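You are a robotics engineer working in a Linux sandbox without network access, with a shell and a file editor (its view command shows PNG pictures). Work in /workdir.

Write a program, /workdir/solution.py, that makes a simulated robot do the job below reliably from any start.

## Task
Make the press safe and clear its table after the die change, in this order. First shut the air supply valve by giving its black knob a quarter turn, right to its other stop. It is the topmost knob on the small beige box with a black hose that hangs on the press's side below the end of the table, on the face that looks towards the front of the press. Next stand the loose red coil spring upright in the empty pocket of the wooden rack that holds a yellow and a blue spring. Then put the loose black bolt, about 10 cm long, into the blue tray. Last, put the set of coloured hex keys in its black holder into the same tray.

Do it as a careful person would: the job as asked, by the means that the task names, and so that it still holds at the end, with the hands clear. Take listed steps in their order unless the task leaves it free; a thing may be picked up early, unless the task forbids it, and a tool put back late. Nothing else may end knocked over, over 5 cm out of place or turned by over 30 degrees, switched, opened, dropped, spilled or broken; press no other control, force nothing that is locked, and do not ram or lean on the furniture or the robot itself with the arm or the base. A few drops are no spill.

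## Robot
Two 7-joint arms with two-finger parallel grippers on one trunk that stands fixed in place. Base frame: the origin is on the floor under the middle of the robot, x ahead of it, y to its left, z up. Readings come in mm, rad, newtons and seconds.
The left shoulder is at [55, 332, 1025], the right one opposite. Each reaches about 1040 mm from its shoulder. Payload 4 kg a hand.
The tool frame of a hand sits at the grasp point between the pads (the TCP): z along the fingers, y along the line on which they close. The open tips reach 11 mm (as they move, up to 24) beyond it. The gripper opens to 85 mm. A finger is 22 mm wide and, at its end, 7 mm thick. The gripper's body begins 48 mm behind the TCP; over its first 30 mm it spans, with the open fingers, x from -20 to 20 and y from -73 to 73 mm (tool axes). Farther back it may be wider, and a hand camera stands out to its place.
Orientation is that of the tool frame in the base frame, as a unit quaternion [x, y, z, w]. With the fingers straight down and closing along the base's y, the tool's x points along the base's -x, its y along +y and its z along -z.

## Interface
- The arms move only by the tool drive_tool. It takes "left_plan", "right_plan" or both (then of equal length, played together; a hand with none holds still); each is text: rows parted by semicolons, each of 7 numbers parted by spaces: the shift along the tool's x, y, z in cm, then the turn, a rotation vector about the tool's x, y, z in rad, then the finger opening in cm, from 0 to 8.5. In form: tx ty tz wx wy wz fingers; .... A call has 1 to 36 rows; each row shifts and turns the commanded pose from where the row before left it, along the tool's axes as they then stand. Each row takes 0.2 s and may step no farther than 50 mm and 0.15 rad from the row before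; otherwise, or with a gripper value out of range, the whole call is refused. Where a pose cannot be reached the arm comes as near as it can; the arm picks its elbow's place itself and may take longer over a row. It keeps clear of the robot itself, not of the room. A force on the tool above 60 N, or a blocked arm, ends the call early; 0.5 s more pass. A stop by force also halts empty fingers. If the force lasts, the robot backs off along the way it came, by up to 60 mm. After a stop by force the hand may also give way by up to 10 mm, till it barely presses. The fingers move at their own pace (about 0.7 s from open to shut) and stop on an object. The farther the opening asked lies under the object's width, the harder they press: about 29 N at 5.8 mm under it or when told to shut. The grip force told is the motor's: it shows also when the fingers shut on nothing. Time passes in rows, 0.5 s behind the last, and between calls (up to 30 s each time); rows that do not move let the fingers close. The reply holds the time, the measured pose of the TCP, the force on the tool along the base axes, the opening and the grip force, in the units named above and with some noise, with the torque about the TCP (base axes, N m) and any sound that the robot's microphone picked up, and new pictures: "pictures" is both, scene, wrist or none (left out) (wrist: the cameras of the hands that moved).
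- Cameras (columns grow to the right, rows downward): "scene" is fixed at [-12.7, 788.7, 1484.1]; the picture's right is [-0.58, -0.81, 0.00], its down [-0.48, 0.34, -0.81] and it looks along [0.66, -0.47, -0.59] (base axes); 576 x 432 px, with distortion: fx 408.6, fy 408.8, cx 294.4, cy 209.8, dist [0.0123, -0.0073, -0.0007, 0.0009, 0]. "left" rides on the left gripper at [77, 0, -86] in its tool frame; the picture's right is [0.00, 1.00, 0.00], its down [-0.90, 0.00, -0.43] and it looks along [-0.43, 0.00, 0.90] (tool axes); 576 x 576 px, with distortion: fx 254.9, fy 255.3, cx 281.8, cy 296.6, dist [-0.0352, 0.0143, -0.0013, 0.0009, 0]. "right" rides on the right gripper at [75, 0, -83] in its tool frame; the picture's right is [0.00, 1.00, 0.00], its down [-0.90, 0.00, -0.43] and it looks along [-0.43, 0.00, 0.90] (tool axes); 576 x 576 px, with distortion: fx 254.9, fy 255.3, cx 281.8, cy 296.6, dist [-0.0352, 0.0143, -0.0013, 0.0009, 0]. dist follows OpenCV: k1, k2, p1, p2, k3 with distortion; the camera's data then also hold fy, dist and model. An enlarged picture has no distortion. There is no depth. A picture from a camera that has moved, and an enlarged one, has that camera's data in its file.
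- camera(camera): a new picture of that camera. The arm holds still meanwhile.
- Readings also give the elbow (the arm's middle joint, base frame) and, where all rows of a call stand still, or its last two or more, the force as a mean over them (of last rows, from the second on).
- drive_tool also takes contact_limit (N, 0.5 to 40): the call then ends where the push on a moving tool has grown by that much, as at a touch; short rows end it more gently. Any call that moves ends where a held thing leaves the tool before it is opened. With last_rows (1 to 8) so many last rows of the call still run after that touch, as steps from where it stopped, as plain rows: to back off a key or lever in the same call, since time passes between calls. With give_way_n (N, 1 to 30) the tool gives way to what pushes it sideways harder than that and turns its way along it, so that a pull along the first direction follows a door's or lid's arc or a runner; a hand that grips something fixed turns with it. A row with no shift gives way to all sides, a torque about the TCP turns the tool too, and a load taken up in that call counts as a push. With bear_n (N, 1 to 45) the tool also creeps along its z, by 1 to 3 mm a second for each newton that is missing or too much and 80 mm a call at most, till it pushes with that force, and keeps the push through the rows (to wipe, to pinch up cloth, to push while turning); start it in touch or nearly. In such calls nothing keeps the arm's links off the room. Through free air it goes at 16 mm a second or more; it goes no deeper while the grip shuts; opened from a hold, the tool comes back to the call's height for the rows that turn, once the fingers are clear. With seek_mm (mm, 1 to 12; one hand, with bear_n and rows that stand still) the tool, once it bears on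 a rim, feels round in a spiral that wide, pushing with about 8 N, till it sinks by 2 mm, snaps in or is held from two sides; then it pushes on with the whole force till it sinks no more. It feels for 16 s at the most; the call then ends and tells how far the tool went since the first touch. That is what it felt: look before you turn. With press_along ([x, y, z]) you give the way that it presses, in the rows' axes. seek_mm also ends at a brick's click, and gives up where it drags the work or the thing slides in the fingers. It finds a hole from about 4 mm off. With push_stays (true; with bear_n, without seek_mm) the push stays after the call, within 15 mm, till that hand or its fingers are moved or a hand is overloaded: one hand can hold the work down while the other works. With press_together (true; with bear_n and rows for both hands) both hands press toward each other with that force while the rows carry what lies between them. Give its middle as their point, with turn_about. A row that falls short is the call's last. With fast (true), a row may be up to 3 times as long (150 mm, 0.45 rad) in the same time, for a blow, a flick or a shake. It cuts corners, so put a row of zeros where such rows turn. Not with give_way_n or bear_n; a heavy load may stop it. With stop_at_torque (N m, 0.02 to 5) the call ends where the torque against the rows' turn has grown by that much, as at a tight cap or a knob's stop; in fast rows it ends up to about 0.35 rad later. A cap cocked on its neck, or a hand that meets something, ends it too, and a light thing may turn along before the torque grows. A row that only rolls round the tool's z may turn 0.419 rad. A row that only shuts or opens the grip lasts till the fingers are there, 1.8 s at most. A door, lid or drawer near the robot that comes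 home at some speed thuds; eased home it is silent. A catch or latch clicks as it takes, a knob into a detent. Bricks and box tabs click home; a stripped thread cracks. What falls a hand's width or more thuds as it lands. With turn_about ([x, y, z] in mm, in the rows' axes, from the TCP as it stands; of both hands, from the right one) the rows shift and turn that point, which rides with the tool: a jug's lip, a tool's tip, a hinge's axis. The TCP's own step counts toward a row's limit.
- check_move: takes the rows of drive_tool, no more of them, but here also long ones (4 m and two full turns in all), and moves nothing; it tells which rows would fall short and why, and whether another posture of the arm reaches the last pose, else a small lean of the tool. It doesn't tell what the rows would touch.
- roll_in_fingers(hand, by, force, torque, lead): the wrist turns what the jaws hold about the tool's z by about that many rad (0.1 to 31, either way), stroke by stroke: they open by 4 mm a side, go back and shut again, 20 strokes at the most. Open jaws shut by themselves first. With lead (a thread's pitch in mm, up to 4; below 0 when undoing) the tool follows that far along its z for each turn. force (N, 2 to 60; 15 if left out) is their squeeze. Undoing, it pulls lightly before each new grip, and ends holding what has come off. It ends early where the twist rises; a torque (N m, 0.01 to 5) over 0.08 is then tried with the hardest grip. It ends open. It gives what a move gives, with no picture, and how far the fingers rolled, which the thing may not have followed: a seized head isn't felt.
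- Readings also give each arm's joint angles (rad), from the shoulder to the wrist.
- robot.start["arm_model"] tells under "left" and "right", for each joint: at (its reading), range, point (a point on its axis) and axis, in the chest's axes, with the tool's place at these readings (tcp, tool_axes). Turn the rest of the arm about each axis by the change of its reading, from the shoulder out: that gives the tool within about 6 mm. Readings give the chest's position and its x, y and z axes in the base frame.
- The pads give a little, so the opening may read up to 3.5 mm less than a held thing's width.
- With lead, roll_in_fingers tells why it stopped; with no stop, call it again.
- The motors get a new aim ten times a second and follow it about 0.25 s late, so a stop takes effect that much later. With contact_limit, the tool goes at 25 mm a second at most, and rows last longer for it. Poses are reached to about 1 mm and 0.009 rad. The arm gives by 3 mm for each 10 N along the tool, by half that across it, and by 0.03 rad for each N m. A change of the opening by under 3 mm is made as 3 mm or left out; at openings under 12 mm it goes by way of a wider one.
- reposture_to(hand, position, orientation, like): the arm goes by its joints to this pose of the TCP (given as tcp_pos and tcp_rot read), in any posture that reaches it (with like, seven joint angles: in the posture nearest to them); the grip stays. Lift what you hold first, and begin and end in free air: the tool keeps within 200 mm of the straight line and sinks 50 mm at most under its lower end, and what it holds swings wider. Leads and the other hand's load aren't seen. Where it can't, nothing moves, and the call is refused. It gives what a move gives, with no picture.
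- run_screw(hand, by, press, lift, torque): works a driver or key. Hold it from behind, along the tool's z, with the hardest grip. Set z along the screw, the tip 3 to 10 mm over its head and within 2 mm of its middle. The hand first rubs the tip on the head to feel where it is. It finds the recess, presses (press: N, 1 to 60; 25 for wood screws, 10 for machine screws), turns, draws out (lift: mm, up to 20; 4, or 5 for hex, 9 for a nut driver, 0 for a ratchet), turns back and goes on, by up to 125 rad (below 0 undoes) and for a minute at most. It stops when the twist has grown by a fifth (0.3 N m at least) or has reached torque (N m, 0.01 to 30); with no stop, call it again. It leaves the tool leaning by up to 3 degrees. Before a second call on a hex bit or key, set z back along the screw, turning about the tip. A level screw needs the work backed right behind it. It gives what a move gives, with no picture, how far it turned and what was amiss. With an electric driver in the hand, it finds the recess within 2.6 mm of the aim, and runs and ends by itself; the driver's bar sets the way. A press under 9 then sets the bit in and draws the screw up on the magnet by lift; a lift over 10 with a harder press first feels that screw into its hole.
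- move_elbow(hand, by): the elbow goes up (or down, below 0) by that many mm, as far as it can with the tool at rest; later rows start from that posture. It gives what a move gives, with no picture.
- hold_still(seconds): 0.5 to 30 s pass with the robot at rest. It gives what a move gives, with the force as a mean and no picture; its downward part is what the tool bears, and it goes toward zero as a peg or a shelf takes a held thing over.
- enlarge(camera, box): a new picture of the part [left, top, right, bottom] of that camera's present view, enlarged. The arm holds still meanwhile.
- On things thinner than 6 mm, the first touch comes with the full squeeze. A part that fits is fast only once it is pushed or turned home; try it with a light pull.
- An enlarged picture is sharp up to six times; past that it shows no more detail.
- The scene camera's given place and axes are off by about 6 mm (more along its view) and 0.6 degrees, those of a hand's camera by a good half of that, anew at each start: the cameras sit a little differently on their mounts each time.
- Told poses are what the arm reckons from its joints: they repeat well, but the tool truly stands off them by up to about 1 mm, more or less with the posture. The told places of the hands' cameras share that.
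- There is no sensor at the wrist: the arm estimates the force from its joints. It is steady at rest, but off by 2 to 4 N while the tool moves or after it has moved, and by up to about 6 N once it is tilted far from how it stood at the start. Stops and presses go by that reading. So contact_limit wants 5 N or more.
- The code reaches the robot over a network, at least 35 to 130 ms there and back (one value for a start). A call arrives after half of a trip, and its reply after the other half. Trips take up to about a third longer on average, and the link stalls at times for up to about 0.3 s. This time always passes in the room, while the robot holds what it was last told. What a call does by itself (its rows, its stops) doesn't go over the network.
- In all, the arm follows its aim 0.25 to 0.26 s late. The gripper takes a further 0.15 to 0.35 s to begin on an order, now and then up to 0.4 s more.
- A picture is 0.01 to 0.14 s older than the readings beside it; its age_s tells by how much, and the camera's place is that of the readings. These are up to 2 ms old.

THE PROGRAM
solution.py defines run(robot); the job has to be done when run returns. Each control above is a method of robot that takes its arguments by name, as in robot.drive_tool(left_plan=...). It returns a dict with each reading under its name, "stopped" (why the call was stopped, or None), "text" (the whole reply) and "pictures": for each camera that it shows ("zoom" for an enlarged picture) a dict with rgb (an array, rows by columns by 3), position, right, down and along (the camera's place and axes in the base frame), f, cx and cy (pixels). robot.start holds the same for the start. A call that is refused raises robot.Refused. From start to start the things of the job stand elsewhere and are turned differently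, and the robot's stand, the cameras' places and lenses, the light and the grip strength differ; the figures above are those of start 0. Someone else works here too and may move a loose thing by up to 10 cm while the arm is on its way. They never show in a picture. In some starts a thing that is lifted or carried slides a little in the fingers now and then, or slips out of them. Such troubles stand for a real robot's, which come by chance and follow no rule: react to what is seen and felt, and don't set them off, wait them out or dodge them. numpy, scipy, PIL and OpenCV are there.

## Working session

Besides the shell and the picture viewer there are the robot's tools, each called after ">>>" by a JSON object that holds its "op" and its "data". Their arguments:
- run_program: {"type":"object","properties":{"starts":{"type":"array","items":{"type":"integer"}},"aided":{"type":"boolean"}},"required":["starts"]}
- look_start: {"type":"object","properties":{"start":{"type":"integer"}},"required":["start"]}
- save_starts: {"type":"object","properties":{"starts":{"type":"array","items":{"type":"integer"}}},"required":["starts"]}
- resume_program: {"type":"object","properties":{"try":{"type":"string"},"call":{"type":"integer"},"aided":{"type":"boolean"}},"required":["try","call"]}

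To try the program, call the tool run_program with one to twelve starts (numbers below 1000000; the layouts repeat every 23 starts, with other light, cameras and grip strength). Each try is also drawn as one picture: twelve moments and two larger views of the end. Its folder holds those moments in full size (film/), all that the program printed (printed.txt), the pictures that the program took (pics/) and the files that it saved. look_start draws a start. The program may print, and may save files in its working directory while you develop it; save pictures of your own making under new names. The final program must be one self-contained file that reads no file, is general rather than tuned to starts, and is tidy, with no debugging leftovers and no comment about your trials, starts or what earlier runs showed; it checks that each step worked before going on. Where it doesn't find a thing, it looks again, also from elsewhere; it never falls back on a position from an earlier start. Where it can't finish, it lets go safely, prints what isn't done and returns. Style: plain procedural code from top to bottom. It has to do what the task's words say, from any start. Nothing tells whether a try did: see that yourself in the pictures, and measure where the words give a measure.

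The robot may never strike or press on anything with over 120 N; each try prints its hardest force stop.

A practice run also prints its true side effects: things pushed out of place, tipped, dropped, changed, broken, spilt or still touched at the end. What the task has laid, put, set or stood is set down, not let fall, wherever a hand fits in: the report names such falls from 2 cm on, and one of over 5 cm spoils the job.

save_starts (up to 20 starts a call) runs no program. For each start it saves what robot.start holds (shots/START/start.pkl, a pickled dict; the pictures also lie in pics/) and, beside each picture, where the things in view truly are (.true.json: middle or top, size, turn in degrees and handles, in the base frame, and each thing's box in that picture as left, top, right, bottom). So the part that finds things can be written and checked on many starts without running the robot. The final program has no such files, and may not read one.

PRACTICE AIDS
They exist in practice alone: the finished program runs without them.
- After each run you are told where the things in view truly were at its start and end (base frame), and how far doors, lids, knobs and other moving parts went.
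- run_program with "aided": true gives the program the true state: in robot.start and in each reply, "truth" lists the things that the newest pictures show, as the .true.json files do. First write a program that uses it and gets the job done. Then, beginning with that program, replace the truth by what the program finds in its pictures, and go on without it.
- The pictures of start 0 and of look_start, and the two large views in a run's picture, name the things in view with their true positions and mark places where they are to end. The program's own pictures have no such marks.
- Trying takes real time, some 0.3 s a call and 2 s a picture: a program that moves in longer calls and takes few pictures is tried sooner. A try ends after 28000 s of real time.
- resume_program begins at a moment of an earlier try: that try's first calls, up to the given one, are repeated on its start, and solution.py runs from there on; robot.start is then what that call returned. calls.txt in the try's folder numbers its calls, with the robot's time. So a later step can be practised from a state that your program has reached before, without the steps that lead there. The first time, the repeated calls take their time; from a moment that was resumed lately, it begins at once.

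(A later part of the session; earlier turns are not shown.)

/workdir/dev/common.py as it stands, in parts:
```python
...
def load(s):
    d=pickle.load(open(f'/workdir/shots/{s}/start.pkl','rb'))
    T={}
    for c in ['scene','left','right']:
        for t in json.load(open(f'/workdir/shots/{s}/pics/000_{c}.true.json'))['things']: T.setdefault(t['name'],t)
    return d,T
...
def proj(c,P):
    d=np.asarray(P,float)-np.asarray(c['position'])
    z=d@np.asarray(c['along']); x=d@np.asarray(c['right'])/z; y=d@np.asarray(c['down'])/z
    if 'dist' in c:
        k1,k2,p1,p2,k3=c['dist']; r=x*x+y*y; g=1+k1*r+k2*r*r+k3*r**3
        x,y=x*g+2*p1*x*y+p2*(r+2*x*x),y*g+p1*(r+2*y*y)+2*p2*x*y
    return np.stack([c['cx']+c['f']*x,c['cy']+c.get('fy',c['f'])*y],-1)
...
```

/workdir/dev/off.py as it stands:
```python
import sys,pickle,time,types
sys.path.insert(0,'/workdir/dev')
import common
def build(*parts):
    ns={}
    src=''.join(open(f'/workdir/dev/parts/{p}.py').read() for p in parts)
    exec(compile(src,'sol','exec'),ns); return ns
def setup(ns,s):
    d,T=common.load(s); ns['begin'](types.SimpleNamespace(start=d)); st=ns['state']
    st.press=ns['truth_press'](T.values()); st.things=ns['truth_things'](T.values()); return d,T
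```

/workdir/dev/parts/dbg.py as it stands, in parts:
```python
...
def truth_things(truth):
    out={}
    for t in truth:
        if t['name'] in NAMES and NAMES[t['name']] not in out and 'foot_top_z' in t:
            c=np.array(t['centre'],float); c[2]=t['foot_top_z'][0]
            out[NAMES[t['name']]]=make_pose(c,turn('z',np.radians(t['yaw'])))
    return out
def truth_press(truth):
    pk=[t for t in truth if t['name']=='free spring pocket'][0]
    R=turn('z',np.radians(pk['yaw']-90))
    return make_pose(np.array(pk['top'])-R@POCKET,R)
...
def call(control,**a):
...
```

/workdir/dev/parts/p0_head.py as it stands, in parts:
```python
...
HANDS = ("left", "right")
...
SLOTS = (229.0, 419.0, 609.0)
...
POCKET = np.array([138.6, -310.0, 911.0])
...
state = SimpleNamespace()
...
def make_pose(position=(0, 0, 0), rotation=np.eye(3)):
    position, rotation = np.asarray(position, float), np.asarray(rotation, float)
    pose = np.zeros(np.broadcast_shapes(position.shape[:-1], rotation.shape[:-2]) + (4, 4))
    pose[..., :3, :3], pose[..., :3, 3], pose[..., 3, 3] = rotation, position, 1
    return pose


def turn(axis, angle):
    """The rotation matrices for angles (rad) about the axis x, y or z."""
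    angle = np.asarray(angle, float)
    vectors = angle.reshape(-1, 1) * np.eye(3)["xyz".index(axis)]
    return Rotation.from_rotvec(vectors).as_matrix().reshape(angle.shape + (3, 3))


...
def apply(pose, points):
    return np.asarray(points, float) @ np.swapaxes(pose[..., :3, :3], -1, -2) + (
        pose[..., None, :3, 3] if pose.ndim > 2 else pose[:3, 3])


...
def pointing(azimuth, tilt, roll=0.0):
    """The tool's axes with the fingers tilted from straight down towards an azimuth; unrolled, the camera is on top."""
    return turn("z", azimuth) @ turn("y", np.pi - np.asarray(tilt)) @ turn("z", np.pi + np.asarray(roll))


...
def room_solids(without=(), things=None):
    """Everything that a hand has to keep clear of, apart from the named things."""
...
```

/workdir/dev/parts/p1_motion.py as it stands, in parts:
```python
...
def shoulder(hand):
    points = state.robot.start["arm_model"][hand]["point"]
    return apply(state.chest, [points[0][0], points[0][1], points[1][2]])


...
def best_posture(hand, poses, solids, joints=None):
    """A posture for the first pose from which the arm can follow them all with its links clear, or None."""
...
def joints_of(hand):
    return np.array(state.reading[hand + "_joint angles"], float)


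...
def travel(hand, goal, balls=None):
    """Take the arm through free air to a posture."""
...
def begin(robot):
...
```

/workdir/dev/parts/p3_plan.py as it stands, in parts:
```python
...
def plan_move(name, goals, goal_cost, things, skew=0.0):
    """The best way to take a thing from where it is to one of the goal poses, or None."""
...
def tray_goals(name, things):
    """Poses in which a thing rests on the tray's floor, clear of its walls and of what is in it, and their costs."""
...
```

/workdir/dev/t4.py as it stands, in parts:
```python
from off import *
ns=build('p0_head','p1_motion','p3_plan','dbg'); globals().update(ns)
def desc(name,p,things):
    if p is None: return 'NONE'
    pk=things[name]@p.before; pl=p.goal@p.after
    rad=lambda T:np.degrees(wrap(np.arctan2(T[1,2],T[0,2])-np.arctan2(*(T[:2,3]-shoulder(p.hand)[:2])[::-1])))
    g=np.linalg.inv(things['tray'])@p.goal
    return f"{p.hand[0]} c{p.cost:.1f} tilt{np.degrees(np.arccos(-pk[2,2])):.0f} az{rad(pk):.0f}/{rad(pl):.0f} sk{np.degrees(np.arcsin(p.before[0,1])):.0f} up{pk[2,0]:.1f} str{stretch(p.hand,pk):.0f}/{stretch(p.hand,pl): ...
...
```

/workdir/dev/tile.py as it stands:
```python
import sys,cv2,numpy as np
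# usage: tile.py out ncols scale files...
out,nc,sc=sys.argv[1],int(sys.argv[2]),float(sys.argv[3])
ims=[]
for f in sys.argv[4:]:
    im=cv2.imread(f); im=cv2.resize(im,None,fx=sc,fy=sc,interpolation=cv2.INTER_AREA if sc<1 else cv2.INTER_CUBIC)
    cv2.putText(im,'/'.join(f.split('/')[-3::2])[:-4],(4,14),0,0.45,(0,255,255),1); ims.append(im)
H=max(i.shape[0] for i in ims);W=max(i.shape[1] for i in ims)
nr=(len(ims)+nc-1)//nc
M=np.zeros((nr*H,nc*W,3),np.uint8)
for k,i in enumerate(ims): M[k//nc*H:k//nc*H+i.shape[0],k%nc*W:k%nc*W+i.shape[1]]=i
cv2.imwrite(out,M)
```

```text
truly, at the start (base frame, mm): air supply valve middle [504.0, 311.0, 533.0], turned to 45.0 degrees (shut -45.0, open 45.0); die spring middle [814.0, 421.0, 945.0], turned 129.0 degrees; free spring pocket top [831.0, 180.0, 911.0], turned 135.0 degrees; short slot bolt middle [614.0, 461.0, 950.0], turned 6.0 degrees; parts tray middle [758.0, 693.0, 937.0], turned 177.0 degrees; hex key set middle [708.0, 346.0, 914.0], turned -128.0 degrees
truly, at the end (base frame, mm): air supply valve middle [504.0, 311.0, 533.0], turned to 45.0 degrees (shut -45.0, open 45.0); die spring middle [832.0, 180.0, 957.0], turned 134.0 degrees; free spring pocket top [831.0, 180.0, 911.0], turned 135.0 degrees; short slot bolt middle [738.0, 755.0, 954.0], turned 7.0 degrees; parts tray middle [758.0, 693.0, 937.0], turned 178.0 degrees; hex key set middle [757.0, 693.0, 918.0], turned -152.0 degrees; small step block middle [881.0, 541.0, 917.0], turned -110.0 degrees; rear heel block middle [1057.0, 491.0, 909.0], turned -135.0 degrees; rear die strap middle [1103.0, 537.0, 928.0], turned -135.0 degrees; clamp nut middle [1114.0, 549.0, 946.0], turned -135.0 degrees
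truly, parts that move: air supply valve turns from -45 (shut) to 45 (open) degrees: 45 at the start, 45 to 45 on the way, 45 at the end
8, -0.6]  
     truth bolt near [614.0, 461.0, 950.0] 6.0 0 {'foot_top_z': [900.0, 1000.0]} 
  [29] 42.6 drive l [178.   45.  990.6] w54.9 g0.1 F[1.9, 1.0, -0.3]  
  [30] 44.2 drive l [177.9  45.1 990.4] w15.7 g30.0 F[1.9, 1.2, -0.4]  
     truth bolt shut [614.0, 461.0, 950.0] 6.0 0 {'foot_top_z': [900.0, 1000.0]} 
  [32] 46.1 drive l [ 177.6   45.3 1090.7] w15.7 g29.7 F[0.6, 0.1, -4.8]  
     truth bolt lifted [614.0, 461.0, 1051.0] 7.0 0 {'foot_top_z': [1000.0, 1101.0]} 
  [34] 49.2 drive l [ 473.4  164.3 1091.2] w15.7 g30.5 F[1.5, 0.8, -3.8]  
     truth bolt over [739.0, 755.0, 1052.0] 7.0 1 {'foot_top_z': [1001.0, 1102.0]} 
  [37] 53.6 drive l [ 471.7  164.7 1003.6] w15.7 g29.5 F[2.3, 0.6, -4.6]  
  [38] 56.0 drive l [473.1 165.6 994.5] w15.7 g29.7 F[1.7, 0.8, -1.0] stopped in row 7 (left hand): the force on the tool changed by as much as was asked; the commanded pose now lies on the row's line, as far along as the tool got 
   sunk [ 0.18  0.51 -0.65]
  [39] 57.2 drive l [473.1 165.5 994.8] w32.5 g0.1 F[1.5, 0.7, -0.4]  
  [40] 58.6 drive l [ 452.1  177.3 1081.8] w32.5 g0.1 F[1.7, 0.1, -1.0]  
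     truth bolt left [738.0, 755.0, 954.0] 7.0 0 {'foot_top_z': [904.0, 1004.0]} 
keys left 4.823010199340857
  [43] 62.1 drive l [ 452.1  176.9 1081.9] w85.1 g0.1 F[1.6, 0.2, -0.5]  
     truth keys hover [708.0, 346.0, 914.0] -128.0 0 {'foot_top_z': [900.0, 928.0]} 
  [48] 69.6 drive l [ 152.7 -106.9  983.2] w85.1 g0.1 F[0.4, 0.5, -0.4]  
     truth keys near [708.0, 346.0, 914.0] -128.0 0 {'foot_top_z': [900.0, 928.0]} 
  [50] 72.5 drive l [ 164.4 -105.9  929.7] w85.1 g0.1 F[1.2, 0.2, 1.7]  
  [51] 74.3 drive l [ 164.3 -106.4  930.2] w36.1 g29.6 F[1.5, 0.9, 1.2]  
     truth keys shut [708.0, 346.0, 914.0] -128.0 0 {'foot_top_z': [900.0, 928.0]} 
  [53] 76.1 drive l [ 163.8 -105.8 1029.8] w36.1 g29.9 F[2.1, 2.3, -1.4]  
     truth keys lifted [707.0, 346.0, 1014.0] -128.0 0 {'foot_top_z': [1000.0, 1028.0]} 
  [55] 79.2 drive l [ 445.   106.  1028.9] w36.1 g30.0 F[0.6, 2.4, -1.1]  
     truth keys over [757.0, 693.0, 1014.0] -152.0 1 {'foot_top_z': [999.0, 1028.0]} 
  [58] 83.6 drive l [445.1 105.1 941.7] w36.1 g30.0 F[2.0, 1.3, -0.8]  
  [59] 85.9 drive l [445.  106.  933.9] w36.1 g30.2 F[1.6, 1.6, 4.3]  
   sunk [-0.22  0.08 -0.02]
  [60] 88.0 drive l [445.1 106.1 934. ] w52.4 g0.0 F[2.4, 2.4, 0.7]  
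  [61] 89.4 drive l [ 426.5  111.6 1016.8] w52.4 g0.1 F[0.9, 1.1, -1.2]  
     truth keys left [757.0, 693.0, 918.0] -152.0 0 {'foot_top_z': [904.0, 932.0]}

start 11: the program ran to its end; ended at 52 s after 41 calls; force stops 0; side effects: none; picture: runs/009_start11/film.png
truly, at the start (base frame, mm): air supply valve middle [676.0, -87.0, 533.0], turned to 45.0 degrees (shut -45.0, open 45.0); die spring middle [752.0, -271.0, 945.0], turned 180.0 degrees; free spring pocket top [815.0, -410.0, 911.0], turned 90.0 degrees; short slot bolt middle [760.0, -9.0, 950.0], turned -171.0 degrees; parts tray middle [941.0, -21.0, 937.0], turned 174.0 degrees; hex key set middle [837.0, -270.0, 914.0], turned 80.0 degrees
truly, at the end (base frame, mm): air supply valve middle [676.0, -87.0, 533.0], turned to 45.0 degrees (shut -45.0, open 45.0); die spring middle [817.0, -409.0, 957.0], turned 176.0 degrees; short slot bolt middle [912.0, -78.0, 954.0], turned 174.0 degrees; parts tray middle [941.0, -21.0, 937.0], turned 174.0 degrees; hex key set middle [837.0, -270.0, 914.0], turned 80.0 degrees; small step block middle [1106.0, -190.0, 917.0], turned -155.0 degrees; die spring middle [873.0, -410.0, 957.0], turned 90.0 degrees; die spring middle [931.0, -410.0, 957.0], turned 90.0 degrees; spring rack middle [873.0, -410.0, 922.0], turned 180.0 degrees
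truly, parts that move: air supply valve turns from -45 (shut) to 45 (open) degrees: 45 at the start, 45 to 45 on the way, 45 at the end
38.9 g23.4 F[0.9, -0.6, 0.8]  
     truth spring shut [752.0, -271.0, 945.0] 180.0 0 {'foot_top_z': [900.0, 990.0]} 
  [11] 18.3 drive r [  69.8 -171.4 1049.5] w38.9 g23.8 F[1.3, 0.2, -3.0]  
     truth spring lifted [753.0, -271.0, 1015.0] -180.0 0 {'foot_top_z': [970.0, 1060.0]} 
  [13] 20.3 drive r [ 132.8 -309.6 1050.3] w38.9 g23.8 F[1.0, -0.9, -3.7]  
     truth spring over [816.0, -410.0, 1016.0] 175.0 1 {'foot_top_z': [971.0, 1061.0]} 
  [16] 23.3 drive r [ 133.2 -309.9  998.6] w38.9 g23.9 F[0.4, -1.7, -2.1]  
  [17] 25.4 drive r [ 133.6 -309.   991.1] w38.9 g23.8 F[0.1, -1.2, -1.9] stopped in row 7 (right hand): the force on the tool changed by as much as was asked; the commanded pose now lies on the row's line, as far along as the tool got 
   sunk [0.53 0.52 0.48]
  [18] 26.6 drive r [ 133.6 -309.   991.2] w55.6 g0.1 F[0.1, -0.7, -0.4]  
  [19] 28.0 drive r [ 109.3 -307.4 1076.4] w55.6 g0.1 F[1.4, 0.5, -0.6]  
     truth spring left [817.0, -409.0, 957.0] 176.0 0 {'foot_top_z': [912.0, 1002.0]} 
bolt right 4.6664464512200565
  [22] 30.3 drive r [ 109.  -307.4 1077.5] w55.6 g0.0 F[0.9, 0.0, -0.2]  
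     truth bolt hover [760.0, -9.0, 950.0] -171.0 0 {'foot_top_z': [900.0, 1000.0]} 
  [26] 33.7 drive r [  57.6   76.3 1040.1] w55.6 g0.1 F[2.4, -0.6, 1.1]  
     truth bolt near [760.0, -9.0, 950.0] -171.0 0 {'foot_top_z': [900.0, 1000.0]} 
  [28] 36.6 drive r [ 75.1  86.5 988. ] w55.6 g0.0 F[0.9, -0.3, 0.6]  
  [29] 38.2 drive r [ 75.2  86.2 988. ] w15.7 g23.7 F[0.7, -0.5, -0.3]  
     truth bolt shut [760.0, -9.0, 950.0] -171.0 0 {'foot_top_z': [900.0, 1000.0]} 
  [31] 40.3 drive r [  75.2   87.7 1088.9] w15.7 g24.0 F[0.8, 1.0, -4.1]  
     truth bolt lifted [760.0, -8.0, 1051.0] -171.0 0 {'foot_top_z': [1001.0, 1101.0]} 
  [33] 42.3 drive r [ 226.2   19.8 1089.2] w15.7 g24.0 F[1.8, 0.2, -4.7]  
     truth bolt over [913.0, -79.0, 1051.0] 174.0 1 {'foot_top_z': [1000.0, 1101.0]} 
  [36] 46.8 drive r [ 225.2   19.2 1001.4] w15.7 g23.4 F[1.1, -0.6, -4.3]  
  [37] 49.2 drive r [226.4  20.1 992.4] w15.7 g23.7 F[1.3, 0.4, -1.1] stopped in row 7 (right hand): the force on the tool changed by as much as was asked; the commanded pose now lies on the row's line, as far along as the tool got 
   sunk [ 0.77  0.47 -0.7 ]
  [38] 50.4 drive r [225.9  19.4 992.4] w32.4 g0.0 F[1.5, -0.3, 0.1]  
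  [39] 51.8 drive r [ 192.2   11.7 1076.9] w32.4 g0.1 F[0.1, -0.9, -1.2]  
     truth bolt left [912.0, -78.0, 954.0] 174.0 0 {'foot_top_z': [904.0, 1004.0]} 
NO PLAN keys

start 12: the program ran to its end; ended at 96 s after 64 calls; force stops 0; side effects: none; picture: runs/009_start12/film.png
truly, at the start (base frame, mm): air supply valve middle [504.0, 311.0, 533.0], turned to 45.0 degrees (shut -45.0, open 45.0); die spring middle [754.0, 231.0, 945.0], turned -135.0 degrees; free spring pocket top [831.0, 180.0, 911.0], turned 135.0 degrees; short slot bolt middle [574.0, 364.0, 950.0], turned -124.0 degrees; parts tray middle [765.0, 673.0, 937.0], turned -14.0 degrees; hex key set middle [815.0, 324.0, 914.0], turned -173.0 degrees
truly, at the end (base frame, mm): air supply valve middle [504.0, 311.0, 533.0], turned to 45.0 degrees (shut -45.0, open 45.0); die spring middle [831.0, 179.0, 957.0], turned -135.0 degrees; free spring pocket top [831.0, 180.0, 911.0], turned 135.0 degrees; short slot bolt middle [757.0, 736.0, 954.0], turned -107.0 degrees; parts tray middle [765.0, 673.0, 937.0], turned -14.0 degrees; hex key set middle [762.0, 658.0, 918.0], turned -154.0 degrees; small step block middle [881.0, 542.0, 917.0], turned -110.0 degrees; rear heel block middle [1057.0, 492.0, 909.0], turned -135.0 degrees; rear die strap middle [1103.0, 538.0, 928.0], turned -135.0 degrees; clamp nut middle [1114.0, 549.0, 946.0], turned -135.0 degrees; die spring middle [913.0, 262.0, 957.0], turned 135.0 degrees
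truly, parts that move: air supply valve turns from -45 (shut) to 45 (open) degrees: 45 at the start, 45 to 45 on the way, 45 at the end
 
     truth bolt near [574.0, 364.0, 950.0] -124.0 0 {'foot_top_z': [900.0, 1000.0]} 
  [31] 52.4 drive l [ 81.9   6.1 991.2] w56.3 g0.1 F[0.2, 1.5, 0.4]  
  [32] 54.0 drive l [ 82.2   6.  991.5] w15.7 g39.9 F[0.6, 0.9, 0.4]  
     truth bolt shut [574.0, 364.0, 950.0] -124.0 0 {'foot_top_z': [900.0, 1000.0]} 
  [34] 55.6 drive l [  81.7    6.2 1090.6] w15.7 g40.2 F[0.5, 0.5, -4.4]  
     truth bolt lifted [574.0, 363.0, 1049.0] -124.0 0 {'foot_top_z': [999.0, 1099.0]} 
  [36] 59.2 drive l [ 474.1  139.4 1092.7] w15.7 g39.9 F[0.3, 0.0, -2.7]  
     truth bolt over [756.0, 737.0, 1050.0] -107.0 0 {'foot_top_z': [1000.0, 1100.0]} 
  [39] 63.6 drive l [ 473.1  137.7 1003.9] w15.7 g40.0 F[0.7, 0.3, -4.5]  
  [40] 65.7 drive l [473.9 138.7 996.8] w15.7 g40.2 F[0.2, 1.4, -0.7] stopped in row 7 (left hand): the force on the tool changed by as much as was asked; the commanded pose now lies on the row's line, as far along as the tool got 
   sunk [0.36 0.2  1.65]
  [41] 66.9 drive l [474.  138.8 997. ] w32.0 g0.0 F[0.2, 1.4, 0.8]  
  [42] 68.2 drive l [ 451.1  146.4 1082.1] w32.0 g0.0 F[0.4, 1.7, -1.2]  
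     truth bolt left [757.0, 736.0, 954.0] -107.0 0 {'foot_top_z': [904.0, 1004.0]} 
keys left 4.541583696255421
  [45] 70.8 drive l [ 451.4  146.3 1081.8] w84.8 g0.0 F[0.3, 1.9, -1.0]  
     truth keys hover [815.0, 324.0, 914.0] -173.0 0 {'foot_top_z': [900.0, 928.0]} 
  [49] 75.4 drive l [ 218.4 -189.7  984.9] w84.8 g0.1 F[1.0, 1.1, 1.0]  
     truth keys near [815.0, 324.0, 914.0] -173.0 0 {'foot_top_z': [900.0, 928.0]} 
  [51] 78.3 drive l [ 226.  -194.3  928.7] w84.8 g0.1 F[0.6, 0.8, 0.9]  
  [52] 79.8 drive l [ 225.9 -194.2  928.6] w36.0 g40.1 F[0.0, 0.6, 0.3]  
     truth keys shut [815.0, 323.0, 914.0] -173.0 0 {'foot_top_z': [900.0, 928.0]} 
  [54] 82.4 drive l [ 225.6 -194.7 1031.2] w36.0 g39.7 F[0.2, 1.7, -2.8]  
     truth keys lifted [815.0, 323.0, 1016.0] -173.0 0 {'foot_top_z': [1002.0, 1031.0]} 
  [56] 85.5 drive l [ 423.4   78.3 1031.1] w36.0 g39.5 F[0.5, 0.2, -3.0]  
     truth keys over [762.0, 657.0, 1016.0] -154.0 1 {'foot_top_z': [1002.0, 1031.0]} 
  [59] 90.5 drive l [423.4  80.2 941.3] w36.0 g40.2 F[0.9, 1.3, -1.8]  
  [60] 92.4 drive l [424.2  78.8 932.7] w36.0 g40.3 F[0.2, 0.4, 2.8]  
   sunk [ 0.16  0.17 -1.12]
  [61] 94.4 drive l [424.1  78.9 932.6] w52.5 g0.2 F[0.2, 0.2, 0.2]  
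  [62] 95.8 drive l [ 408.7   83.7 1018.5] w52.5 g0.0 F[-0.4, 0.0, -0.7]  
     truth keys left [762.0, 658.0, 918.0] -154.0 0 {'foot_top_z': [904.0, 932.0]}
```

```bash
cd /workdir/runs; grep -H MOVED 009_*/printed.txt; for s in 1 3; do grep -B3 -A1 "left the tool" 009_start$s/printed.txt | cut -c1-150; done; cat 009_start3/calls.txt | sed -n 30,36p; grep -h "truth.*\(lifted\|over\)" 009_*/printed.txt | awk '{print $2,$3,$8}' | sort | uniq -c
```

```text
009_start1/printed.txt:   MOVED spring 144 bolt over
009_start1/printed.txt:   MOVED bolt 294 bolt left
009_start3/printed.txt:   MOVED bolt 293 bolt left
  [9] 18.3 drive r [ 251.5 -226.2  975.9] w68.3 g0.0 F[-0.8, 0.4, 0.0]  
  [10] 20.2 drive r [ 251.8 -226.4  976. ] w36.5 g24.4 F[-1.3, 0.7, -0.2]  
     truth spring shut [885.0, -282.0, 945.0] 161.0 0 {'foot_top_z': [900.0, 990.0]} 
  [12] 22.0 drive r [ 251.6 -226.6 1076. ] w7.6 g1.8 F[-0.3, -0.2, 1.5] stopped in row 6 (right hand): the held thing left the tool; the commanded pos
     truth spring lifted [891.0, -291.0, 945.0] 165.0 0 {'foot_top_z': [900.0, 990.0]} 
--
  [32] 58.8 drive l [ 59.3 -43.  989.3] w56.4 g0.0 F[0.9, 0.0, -1.0]  
  [33] 60.1 drive l [ 59.6 -42.4 989.6] w15.9 g24.9 F[0.8, -1.8, -1.9]  
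     truth bolt shut [693.0, -98.0, 950.0] 54.0 0 {'foot_top_z': [900.0, 1000.0]} 
  [35] 61.5 drive l [  59.   -42.7 1072.3] w0.0 g19.0 F[1.2, -1.5, -4.1] stopped in row 5 (left hand): the held thing left the tool; the commanded pos
     truth bolt lifted [693.0, -99.0, 950.0] 54.0 0 {'foot_top_z': [900.0, 1000.0]} 
  [31] 48.9 drive l [ 93.  -38.3 989.7] w56.5 g0.1 F[0.0, -0.4, 0.9]  
  [32] 50.5 drive l [ 93.2 -38.2 990.4] w15.8 g36.0 F[3.1, 2.6, 0.7]  
     truth bolt shut [676.0, -144.0, 950.0] 140.0 0 {'foot_top_z': [900.0, 1000.0]} 
  [34] 52.2 drive l [  93.3  -39.1 1089.9] w0.0 g29.6 F[1.0, 1.1, -0.4] stopped in row 5 (left hand): the held thing left the tool; the commanded pose
     truth bolt lifted [674.0, -138.0, 950.0] 143.0 0 {'foot_top_z': [900.0, 1000.0]} 
30 46.2 s camera
31 48.9 s drive_tool
32 50.5 s drive_tool
33 50.5 s camera
34 52.2 s drive_tool
35 52.3 s camera
36 54.8 s drive_tool
     12 bolt hover 0
     10 bolt lifted 0
      2 bolt lifted 1
     10 bolt over 0
      2 bolt over 1
      3 keys hover 0
      2 keys lifted 0
      2 keys over 1
     12 spring hover 0
      8 spring lifted 0
      3 spring lifted 1
      1 spring lifted 2
      9 spring over 0
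      2 spring over 1
      1 spring over 2
```

```bash
cd /workdir/dev; cat > t5.py <<'EOF'
from off import *
ns=build('p0_head','p1_motion','p3_plan','dbg'); globals().update(ns)
import cv2
def draw(s):
    setup(ns,s); im=np.full((430,480,3),255,np.uint8); P=np.linalg.inv(state.press)
    def px(p): return (int(240-(p[1]+200)*0.45),int(400-(p[0]+150)*0.45))
    for pose,half,r in room_solids():
        if pose[2,3]+half[2]<895: continue
        c=apply(P@pose,[(a*half[0],b*half[1],0) for a,b in ((1,1),(1,-1),(-1,-1),(-1,1))])
        cv2.polylines(im,[np.array([px(p) for p in c])],True,(0,0,0),1)
    for x in SLOTS: cv2.line(im,px((x,-640)),px((x,200)),(200,200,200),3)
    for h,col in (('left',(255,0,0)),('right',(0,0,255))):
        c=apply(P,shoulder(h))
        for r in (696,800,937): cv2.circle(im,px(c),int(r*0.45),col,1)
    cv2.putText(im,str(s),(5,20),0,0.7,(0,0,0),2)
    return im
ims=[draw(s) for s in range(23)]+[np.zeros((430,480,3),np.uint8)]
cv2.imwrite('t.png',cv2.resize(np.vstack([np.hstack(ims[i:i+6]) for i in range(0,24,6)]),None,fx=0.7,fy=0.7,interpolation=cv2.INTER_AREA))
EOF
python3 t5.py
```

```text
(no output)
```

View /workdir/dev/t.png

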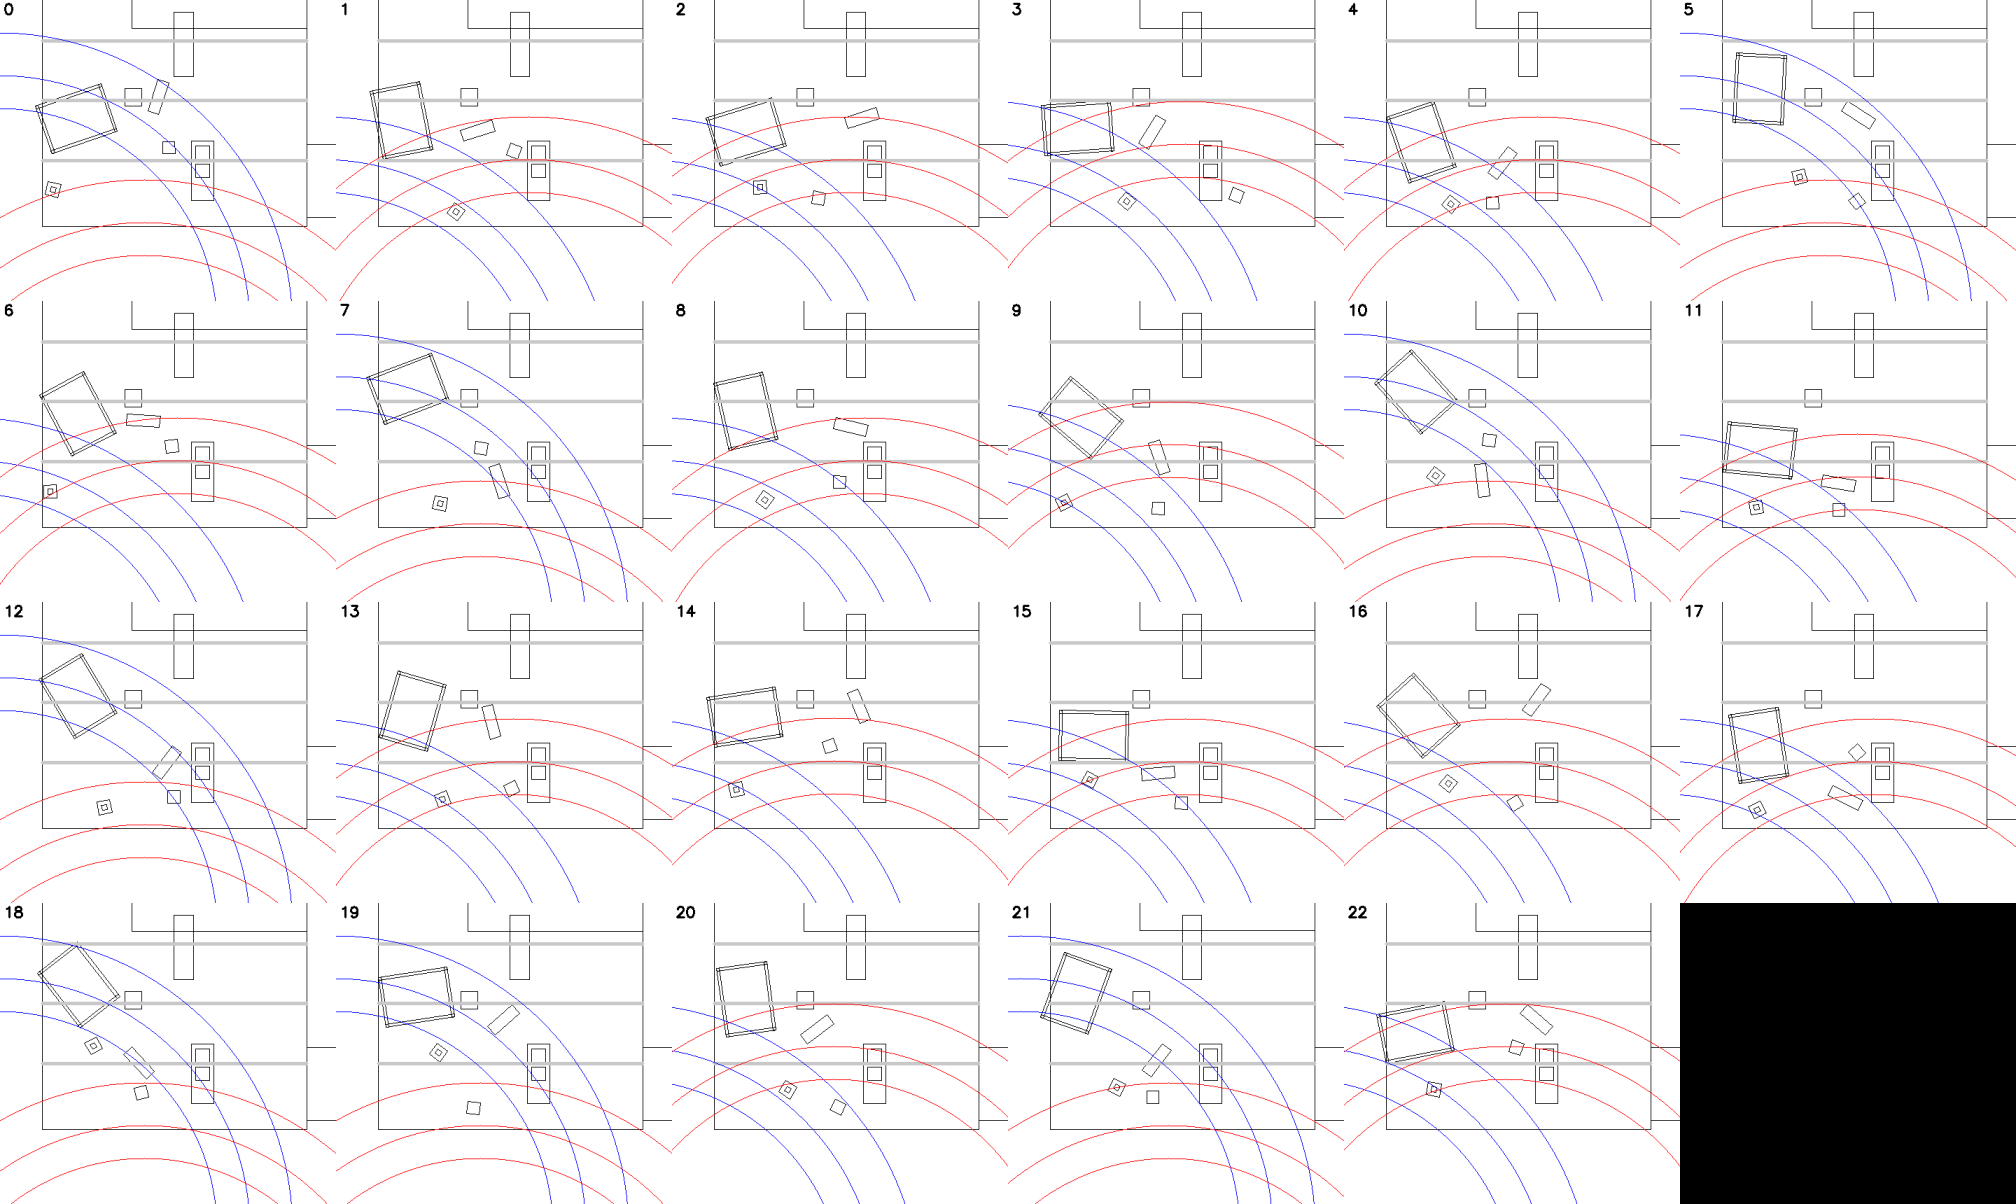

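```bash
cd /workdir/dev; cat > t6.py <<'EOF'
from off import *
ns=build('p0_head','p1_motion','p3_plan','dbg'); globals().update(ns)
exec(open('t4.py').read().split('for s in')[0].split('globals().update(ns)')[1])
for s in (1,17):
    setup(ns,s); th=state.things
    th['spring']=state.press@make_pose(POCKET)
    p=plan_move('bolt',*tray_goals('bolt',th),th); th['bolt']=p.goal; print(s,'bolt',desc('bolt',p,th))
    for kp in [th['keys']]+[state.press@make_pose((x,y,900),turn('z',a)) for x,y,a in ((120,-150,0.2),(100,-100,-0.6))]:
      for pull in (140,200,230):
        move = make_pose(state.press[:3, :3] @ (-pull,0,0))
        m={**th,'keys':kp,'tray':move@th['tray'],'bolt':move@th['bolt']}
        p=plan_move('keys',*tray_goals('keys',m),m,10); print('  ',pull,desc('keys',p,m))
    p=plan_move('tray',m['tray'][None],np.zeros(1),th); print(desc('tray',p,th))
EOF
python3 t6.py
```

```text
1 bolt l c4.9 tilt45 az7/7 sk-90 up0.7 str693/693 at[-24. -60.]
   140 NONE
   200 NONE
   230 NONE
   140 NONE
   200 r c5.9 tilt35 az1/2 sk0 up0.6 str538/696 at[-12.  30.]
   230 r c4.8 tilt30 az1/1 sk0 up0.5 str565/698 at[-12.  30.]
   140 NONE
   200 l c4.8 tilt30 az1/-10 sk0 up0.5 str683/665 at[12. 30.]
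   230 l c4.8 tilt30 az1/-9 sk0 up0.5 str683/637 at[12. 30.]
r c3.5 tilt65 az-9/-15 sk90 up0.9 str689/488 at[ -44. -226.]
17 bolt r c4.4 tilt40 az-14/-14 sk-90 up0.6 str692/692 at[ 24. -60.]
   140 r c6.0 tilt35 az56/22 sk0 up0.6 str633/696 at[-12.  30.]
   200 r c5.4 tilt25 az57/20 sk0 up0.4 str651/678 at[-12.  30.]
   230 r c4.9 tilt20 az57/30 sk0 up0.3 str664/683 at[-0. 30.]
   140 r c5.6 tilt35 az1/22 sk0 up0.6 str554/696 at[-12.  30.]
   200 r c4.9 tilt25 az1/20 sk0 up0.4 str593/678 at[-12.  30.]
   230 r c4.5 tilt20 az1/30 sk0 up0.3 str621/683 at[-0. 30.]
   140 l c5.2 tilt30 az-9/1 sk-10 up0.5 str685/665 at[12. 30.]
   200 l c4.7 tilt30 az1/3 sk0 up0.5 str683/612 at[12. 30.]
   230 l c4.7 tilt30 az1/4 sk0 up0.5 str683/586 at[12. 30.]
l c2.4 tilt45 az24/30 sk90 up0.7 str688/494 at[ -36. -227.]
```

```bash
cd /workdir/dev; cat > data.py <<'EOF'
import pickle,glob,os,json,numpy as np,cv2
def runlog(d):
    """entries of a run's log with the rgb attached"""
    L=pickle.load(open(d+'/log.pkl','rb')); fs=sorted(f for f in glob.glob(d+'/pics/*.png') if not os.path.basename(f).startswith('000'))
    i=0
    for e in L:
        for k in sorted(e['pictures']):
            c=[f for f in fs if f.endswith(k+'.png')][0]; fs.remove(c)
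            e['pictures'][k]['file']=c
    return L
def rgb(p):
    if 'rgb' not in p: p['rgb']=cv2.imread(p['file'])[:,:,::-1].copy()
    return p
EOF
cat > v1.py <<'EOF'
from data import *; from common import *
import sys
ims=[]
for d in sorted(glob.glob('../runs/009_*')):
    for e in runlog(d):
        if e['tag']=='bolt hover':
            for k,p in e['pictures'].items():
                t=[t for t in e['truth'] if t['name']=='short slot bolt']
                if not t: continue
                u,v=proj(rgb(p),t[0]['centre']).astype(int)
                im=cv2.copyMakeBorder(p['rgb'],50,50,50,50,0)[v+5:v+95,u+5:u+95]
                ims.append(cv2.resize(im,None,fx=3,fy=3,interpolation=cv2.INTER_CUBIC))
while len(ims)%6: ims.append(ims[0]*0)
cv2.imwrite('t.png',np.vstack([np.hstack(ims[i:i+6]) for i in range(0,len(ims),6)])[:,:,::-1])
EOF
python3 v1.py
```

```text
(no output)
```

View /workdir/dev/t.png

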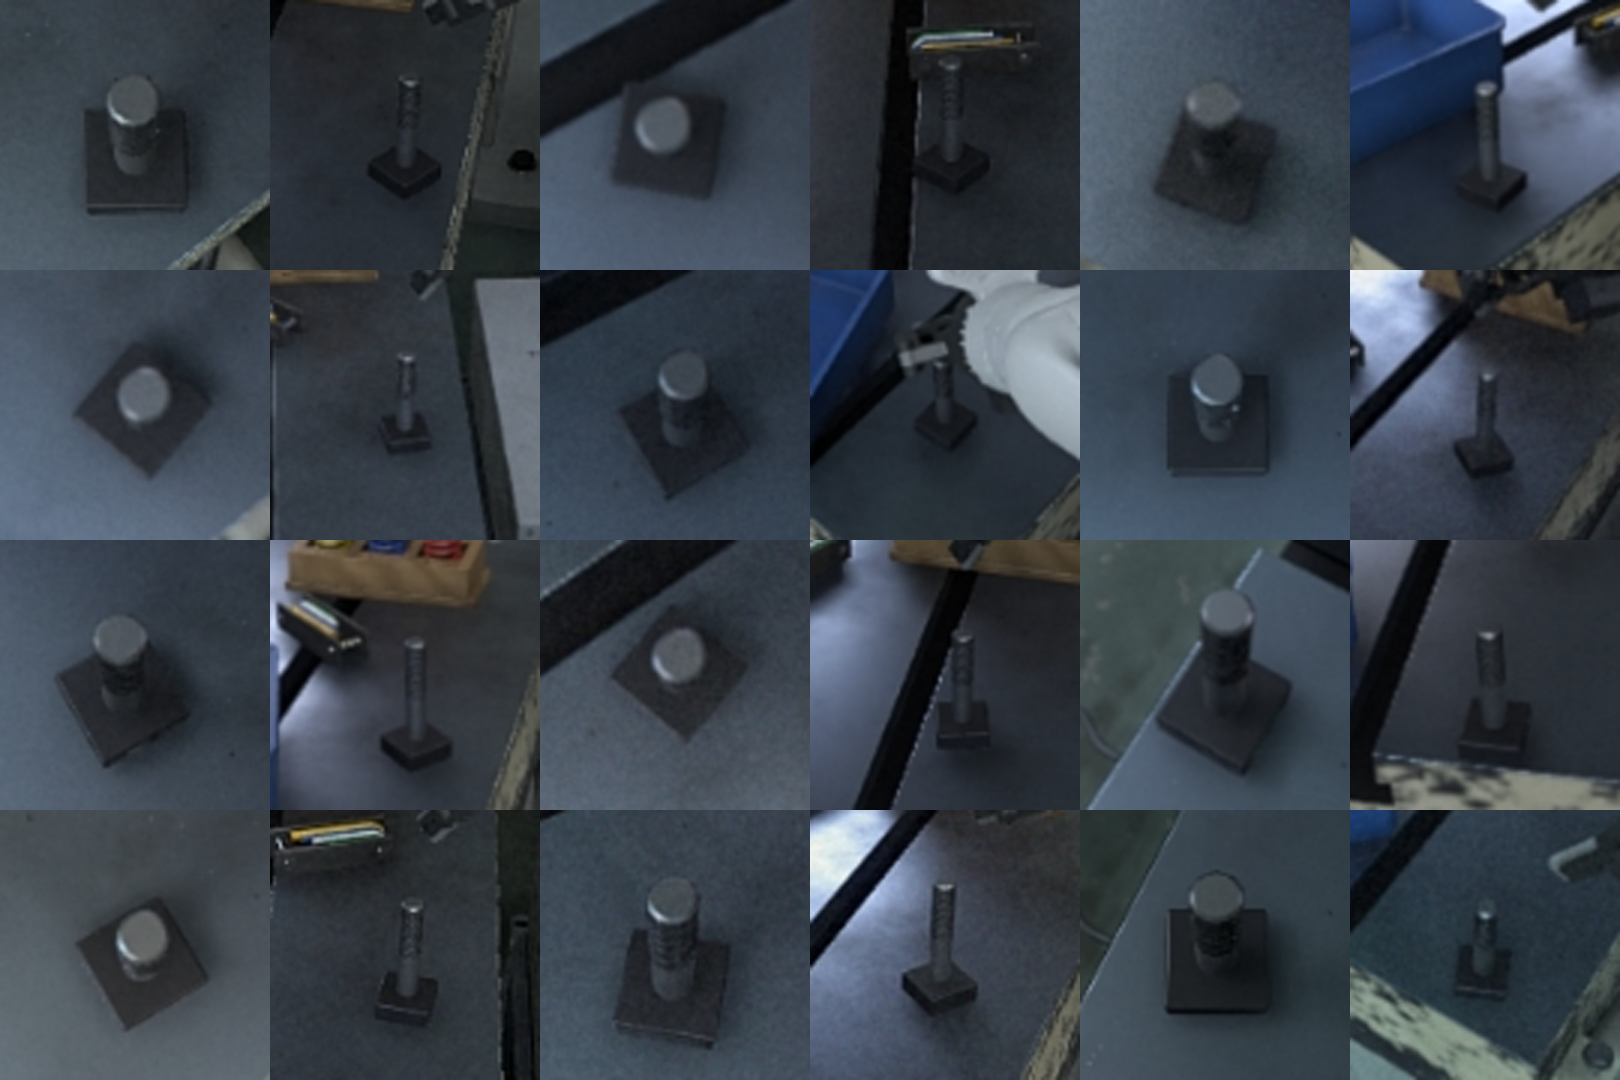

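```bash
cd /workdir/dev; cat > x6.py <<'EOF'
def look(hand,target,size):
    r=call('camera',camera=hand); c=r['pictures'][hand]
    d=np.array(target)-c['position']; z=d@np.array(c['along']); u=c['cx']+c['f']*(d@np.array(c['right']))/z; v=c['cy']+c['f']*(d@np.array(c['down']))/z
    h=c['f']*size/z
    call('enlarge',camera=hand,box=[int(max(0,u-h)),int(max(0,v-h)),int(min(576,u+h)),int(min(576,v+h))])
def run(robot):
    begin(robot); state.verbose=False
    state.press=truth_press(robot.start['truth']); state.things=truth_things(robot.start['truth'])
    for hand in HANDS:
        p=make_pose(shoulder(hand)+(380,0,250),pointing(0,np.radians(45)))
        travel(hand,best_posture(hand,[p,p],room_solids())); print(joints_of(hand)); call('camera',camera=hand)
    call('camera',camera='scene')
    k=state.things['keys'][:3,3]
    for off,az,tilt in (((-10,0,130),0,30),((-130,0,110),0,60),((-60,-130,120),0.9,55)):
        p=make_pose(k+off,pointing(az,np.radians(tilt)))
        travel('right',best_posture('right',[p,p],room_solids())); look('right',k+(0,0,14),70)
    k=apply(state.press,POCKET+(58,0,10))
    for off,az,tilt in (((-30,0,170),0,30),((-30,150,130),-0.7,55)):
        p=make_pose(k+off,pointing(az,np.radians(tilt)))
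        travel('right',best_posture('right',[p,p],room_solids())); look('right',k,110)
    k=state.things['tray'][:3,3]
    p=make_pose(k+(-150,-50,200),pointing(0.3,np.radians(55)))
    travel('right',best_posture('right',[p,p],room_solids())); look('right',k+(0,0,40),150)
EOF
cat parts/p0_head.py parts/p1_motion.py parts/p3_plan.py parts/dbg.py x6.py > ../solution.py
```

```text
(no output)
```

>>> {"op": "run_program", "data": {"starts": [9], "aided": true}}

```text
start 9: the program ran to its end; ended at 61 s after 35 calls; force stops 0; side effects: none; picture: runs/010_start9/film.png
truly, at the start (base frame, mm): air supply valve middle [576.0, -137.0, 533.0], turned to 45.0 degrees (shut -45.0, open 45.0); die spring middle [656.0, -294.0, 945.0], turned -2.0 degrees; free spring pocket top [714.0, -460.0, 911.0], turned 90.0 degrees; short slot bolt middle [674.0, 5.0, 950.0], turned -65.0 degrees; parts tray middle [943.0, -48.0, 937.0], turned -40.0 degrees; hex key set middle [818.0, -297.0, 914.0], turned 19.0 degrees
truly, at the end (base frame, mm): air supply valve middle [576.0, -137.0, 533.0], turned to 45.0 degrees (shut -45.0, open 45.0); die spring middle [656.0, -294.0, 945.0], turned -2.0 degrees; short slot bolt middle [674.0, 5.0, 950.0], turned -65.0 degrees; parts tray middle [943.0, -48.0, 937.0], turned -40.0 degrees; hex key set middle [818.0, -297.0, 914.0], turned 19.0 degrees; small step block middle [1006.0, -240.0, 917.0], turned -155.0 degrees; spring rack middle [772.0, -460.0, 922.0], turned 180.0 degrees
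truly, parts that move: air supply valve turns from -45 (shut) to 45 (open) degrees: 45 at the start, 45 to 45 on the way, 45 at the end
[-0.01 -0.35  0.    1.69 -0.01  1.02  0.02]
[-0.   -0.35  0.01  1.69 -0.01  1.02  0.02]
```

```bash
cd /workdir/dev; d=$(ls -d ../runs/*_start9 | tail -1); python3 tile.py t.png 3 1 $(ls $d/pics/0*_left.png | tail -n +2) $(ls $d/pics/0*_right.png | sed -n 2p) $(ls $d/pics/0*_scene.png | tail -n 1) $d/pics/*zoom.png
```

```text
(no output)
```

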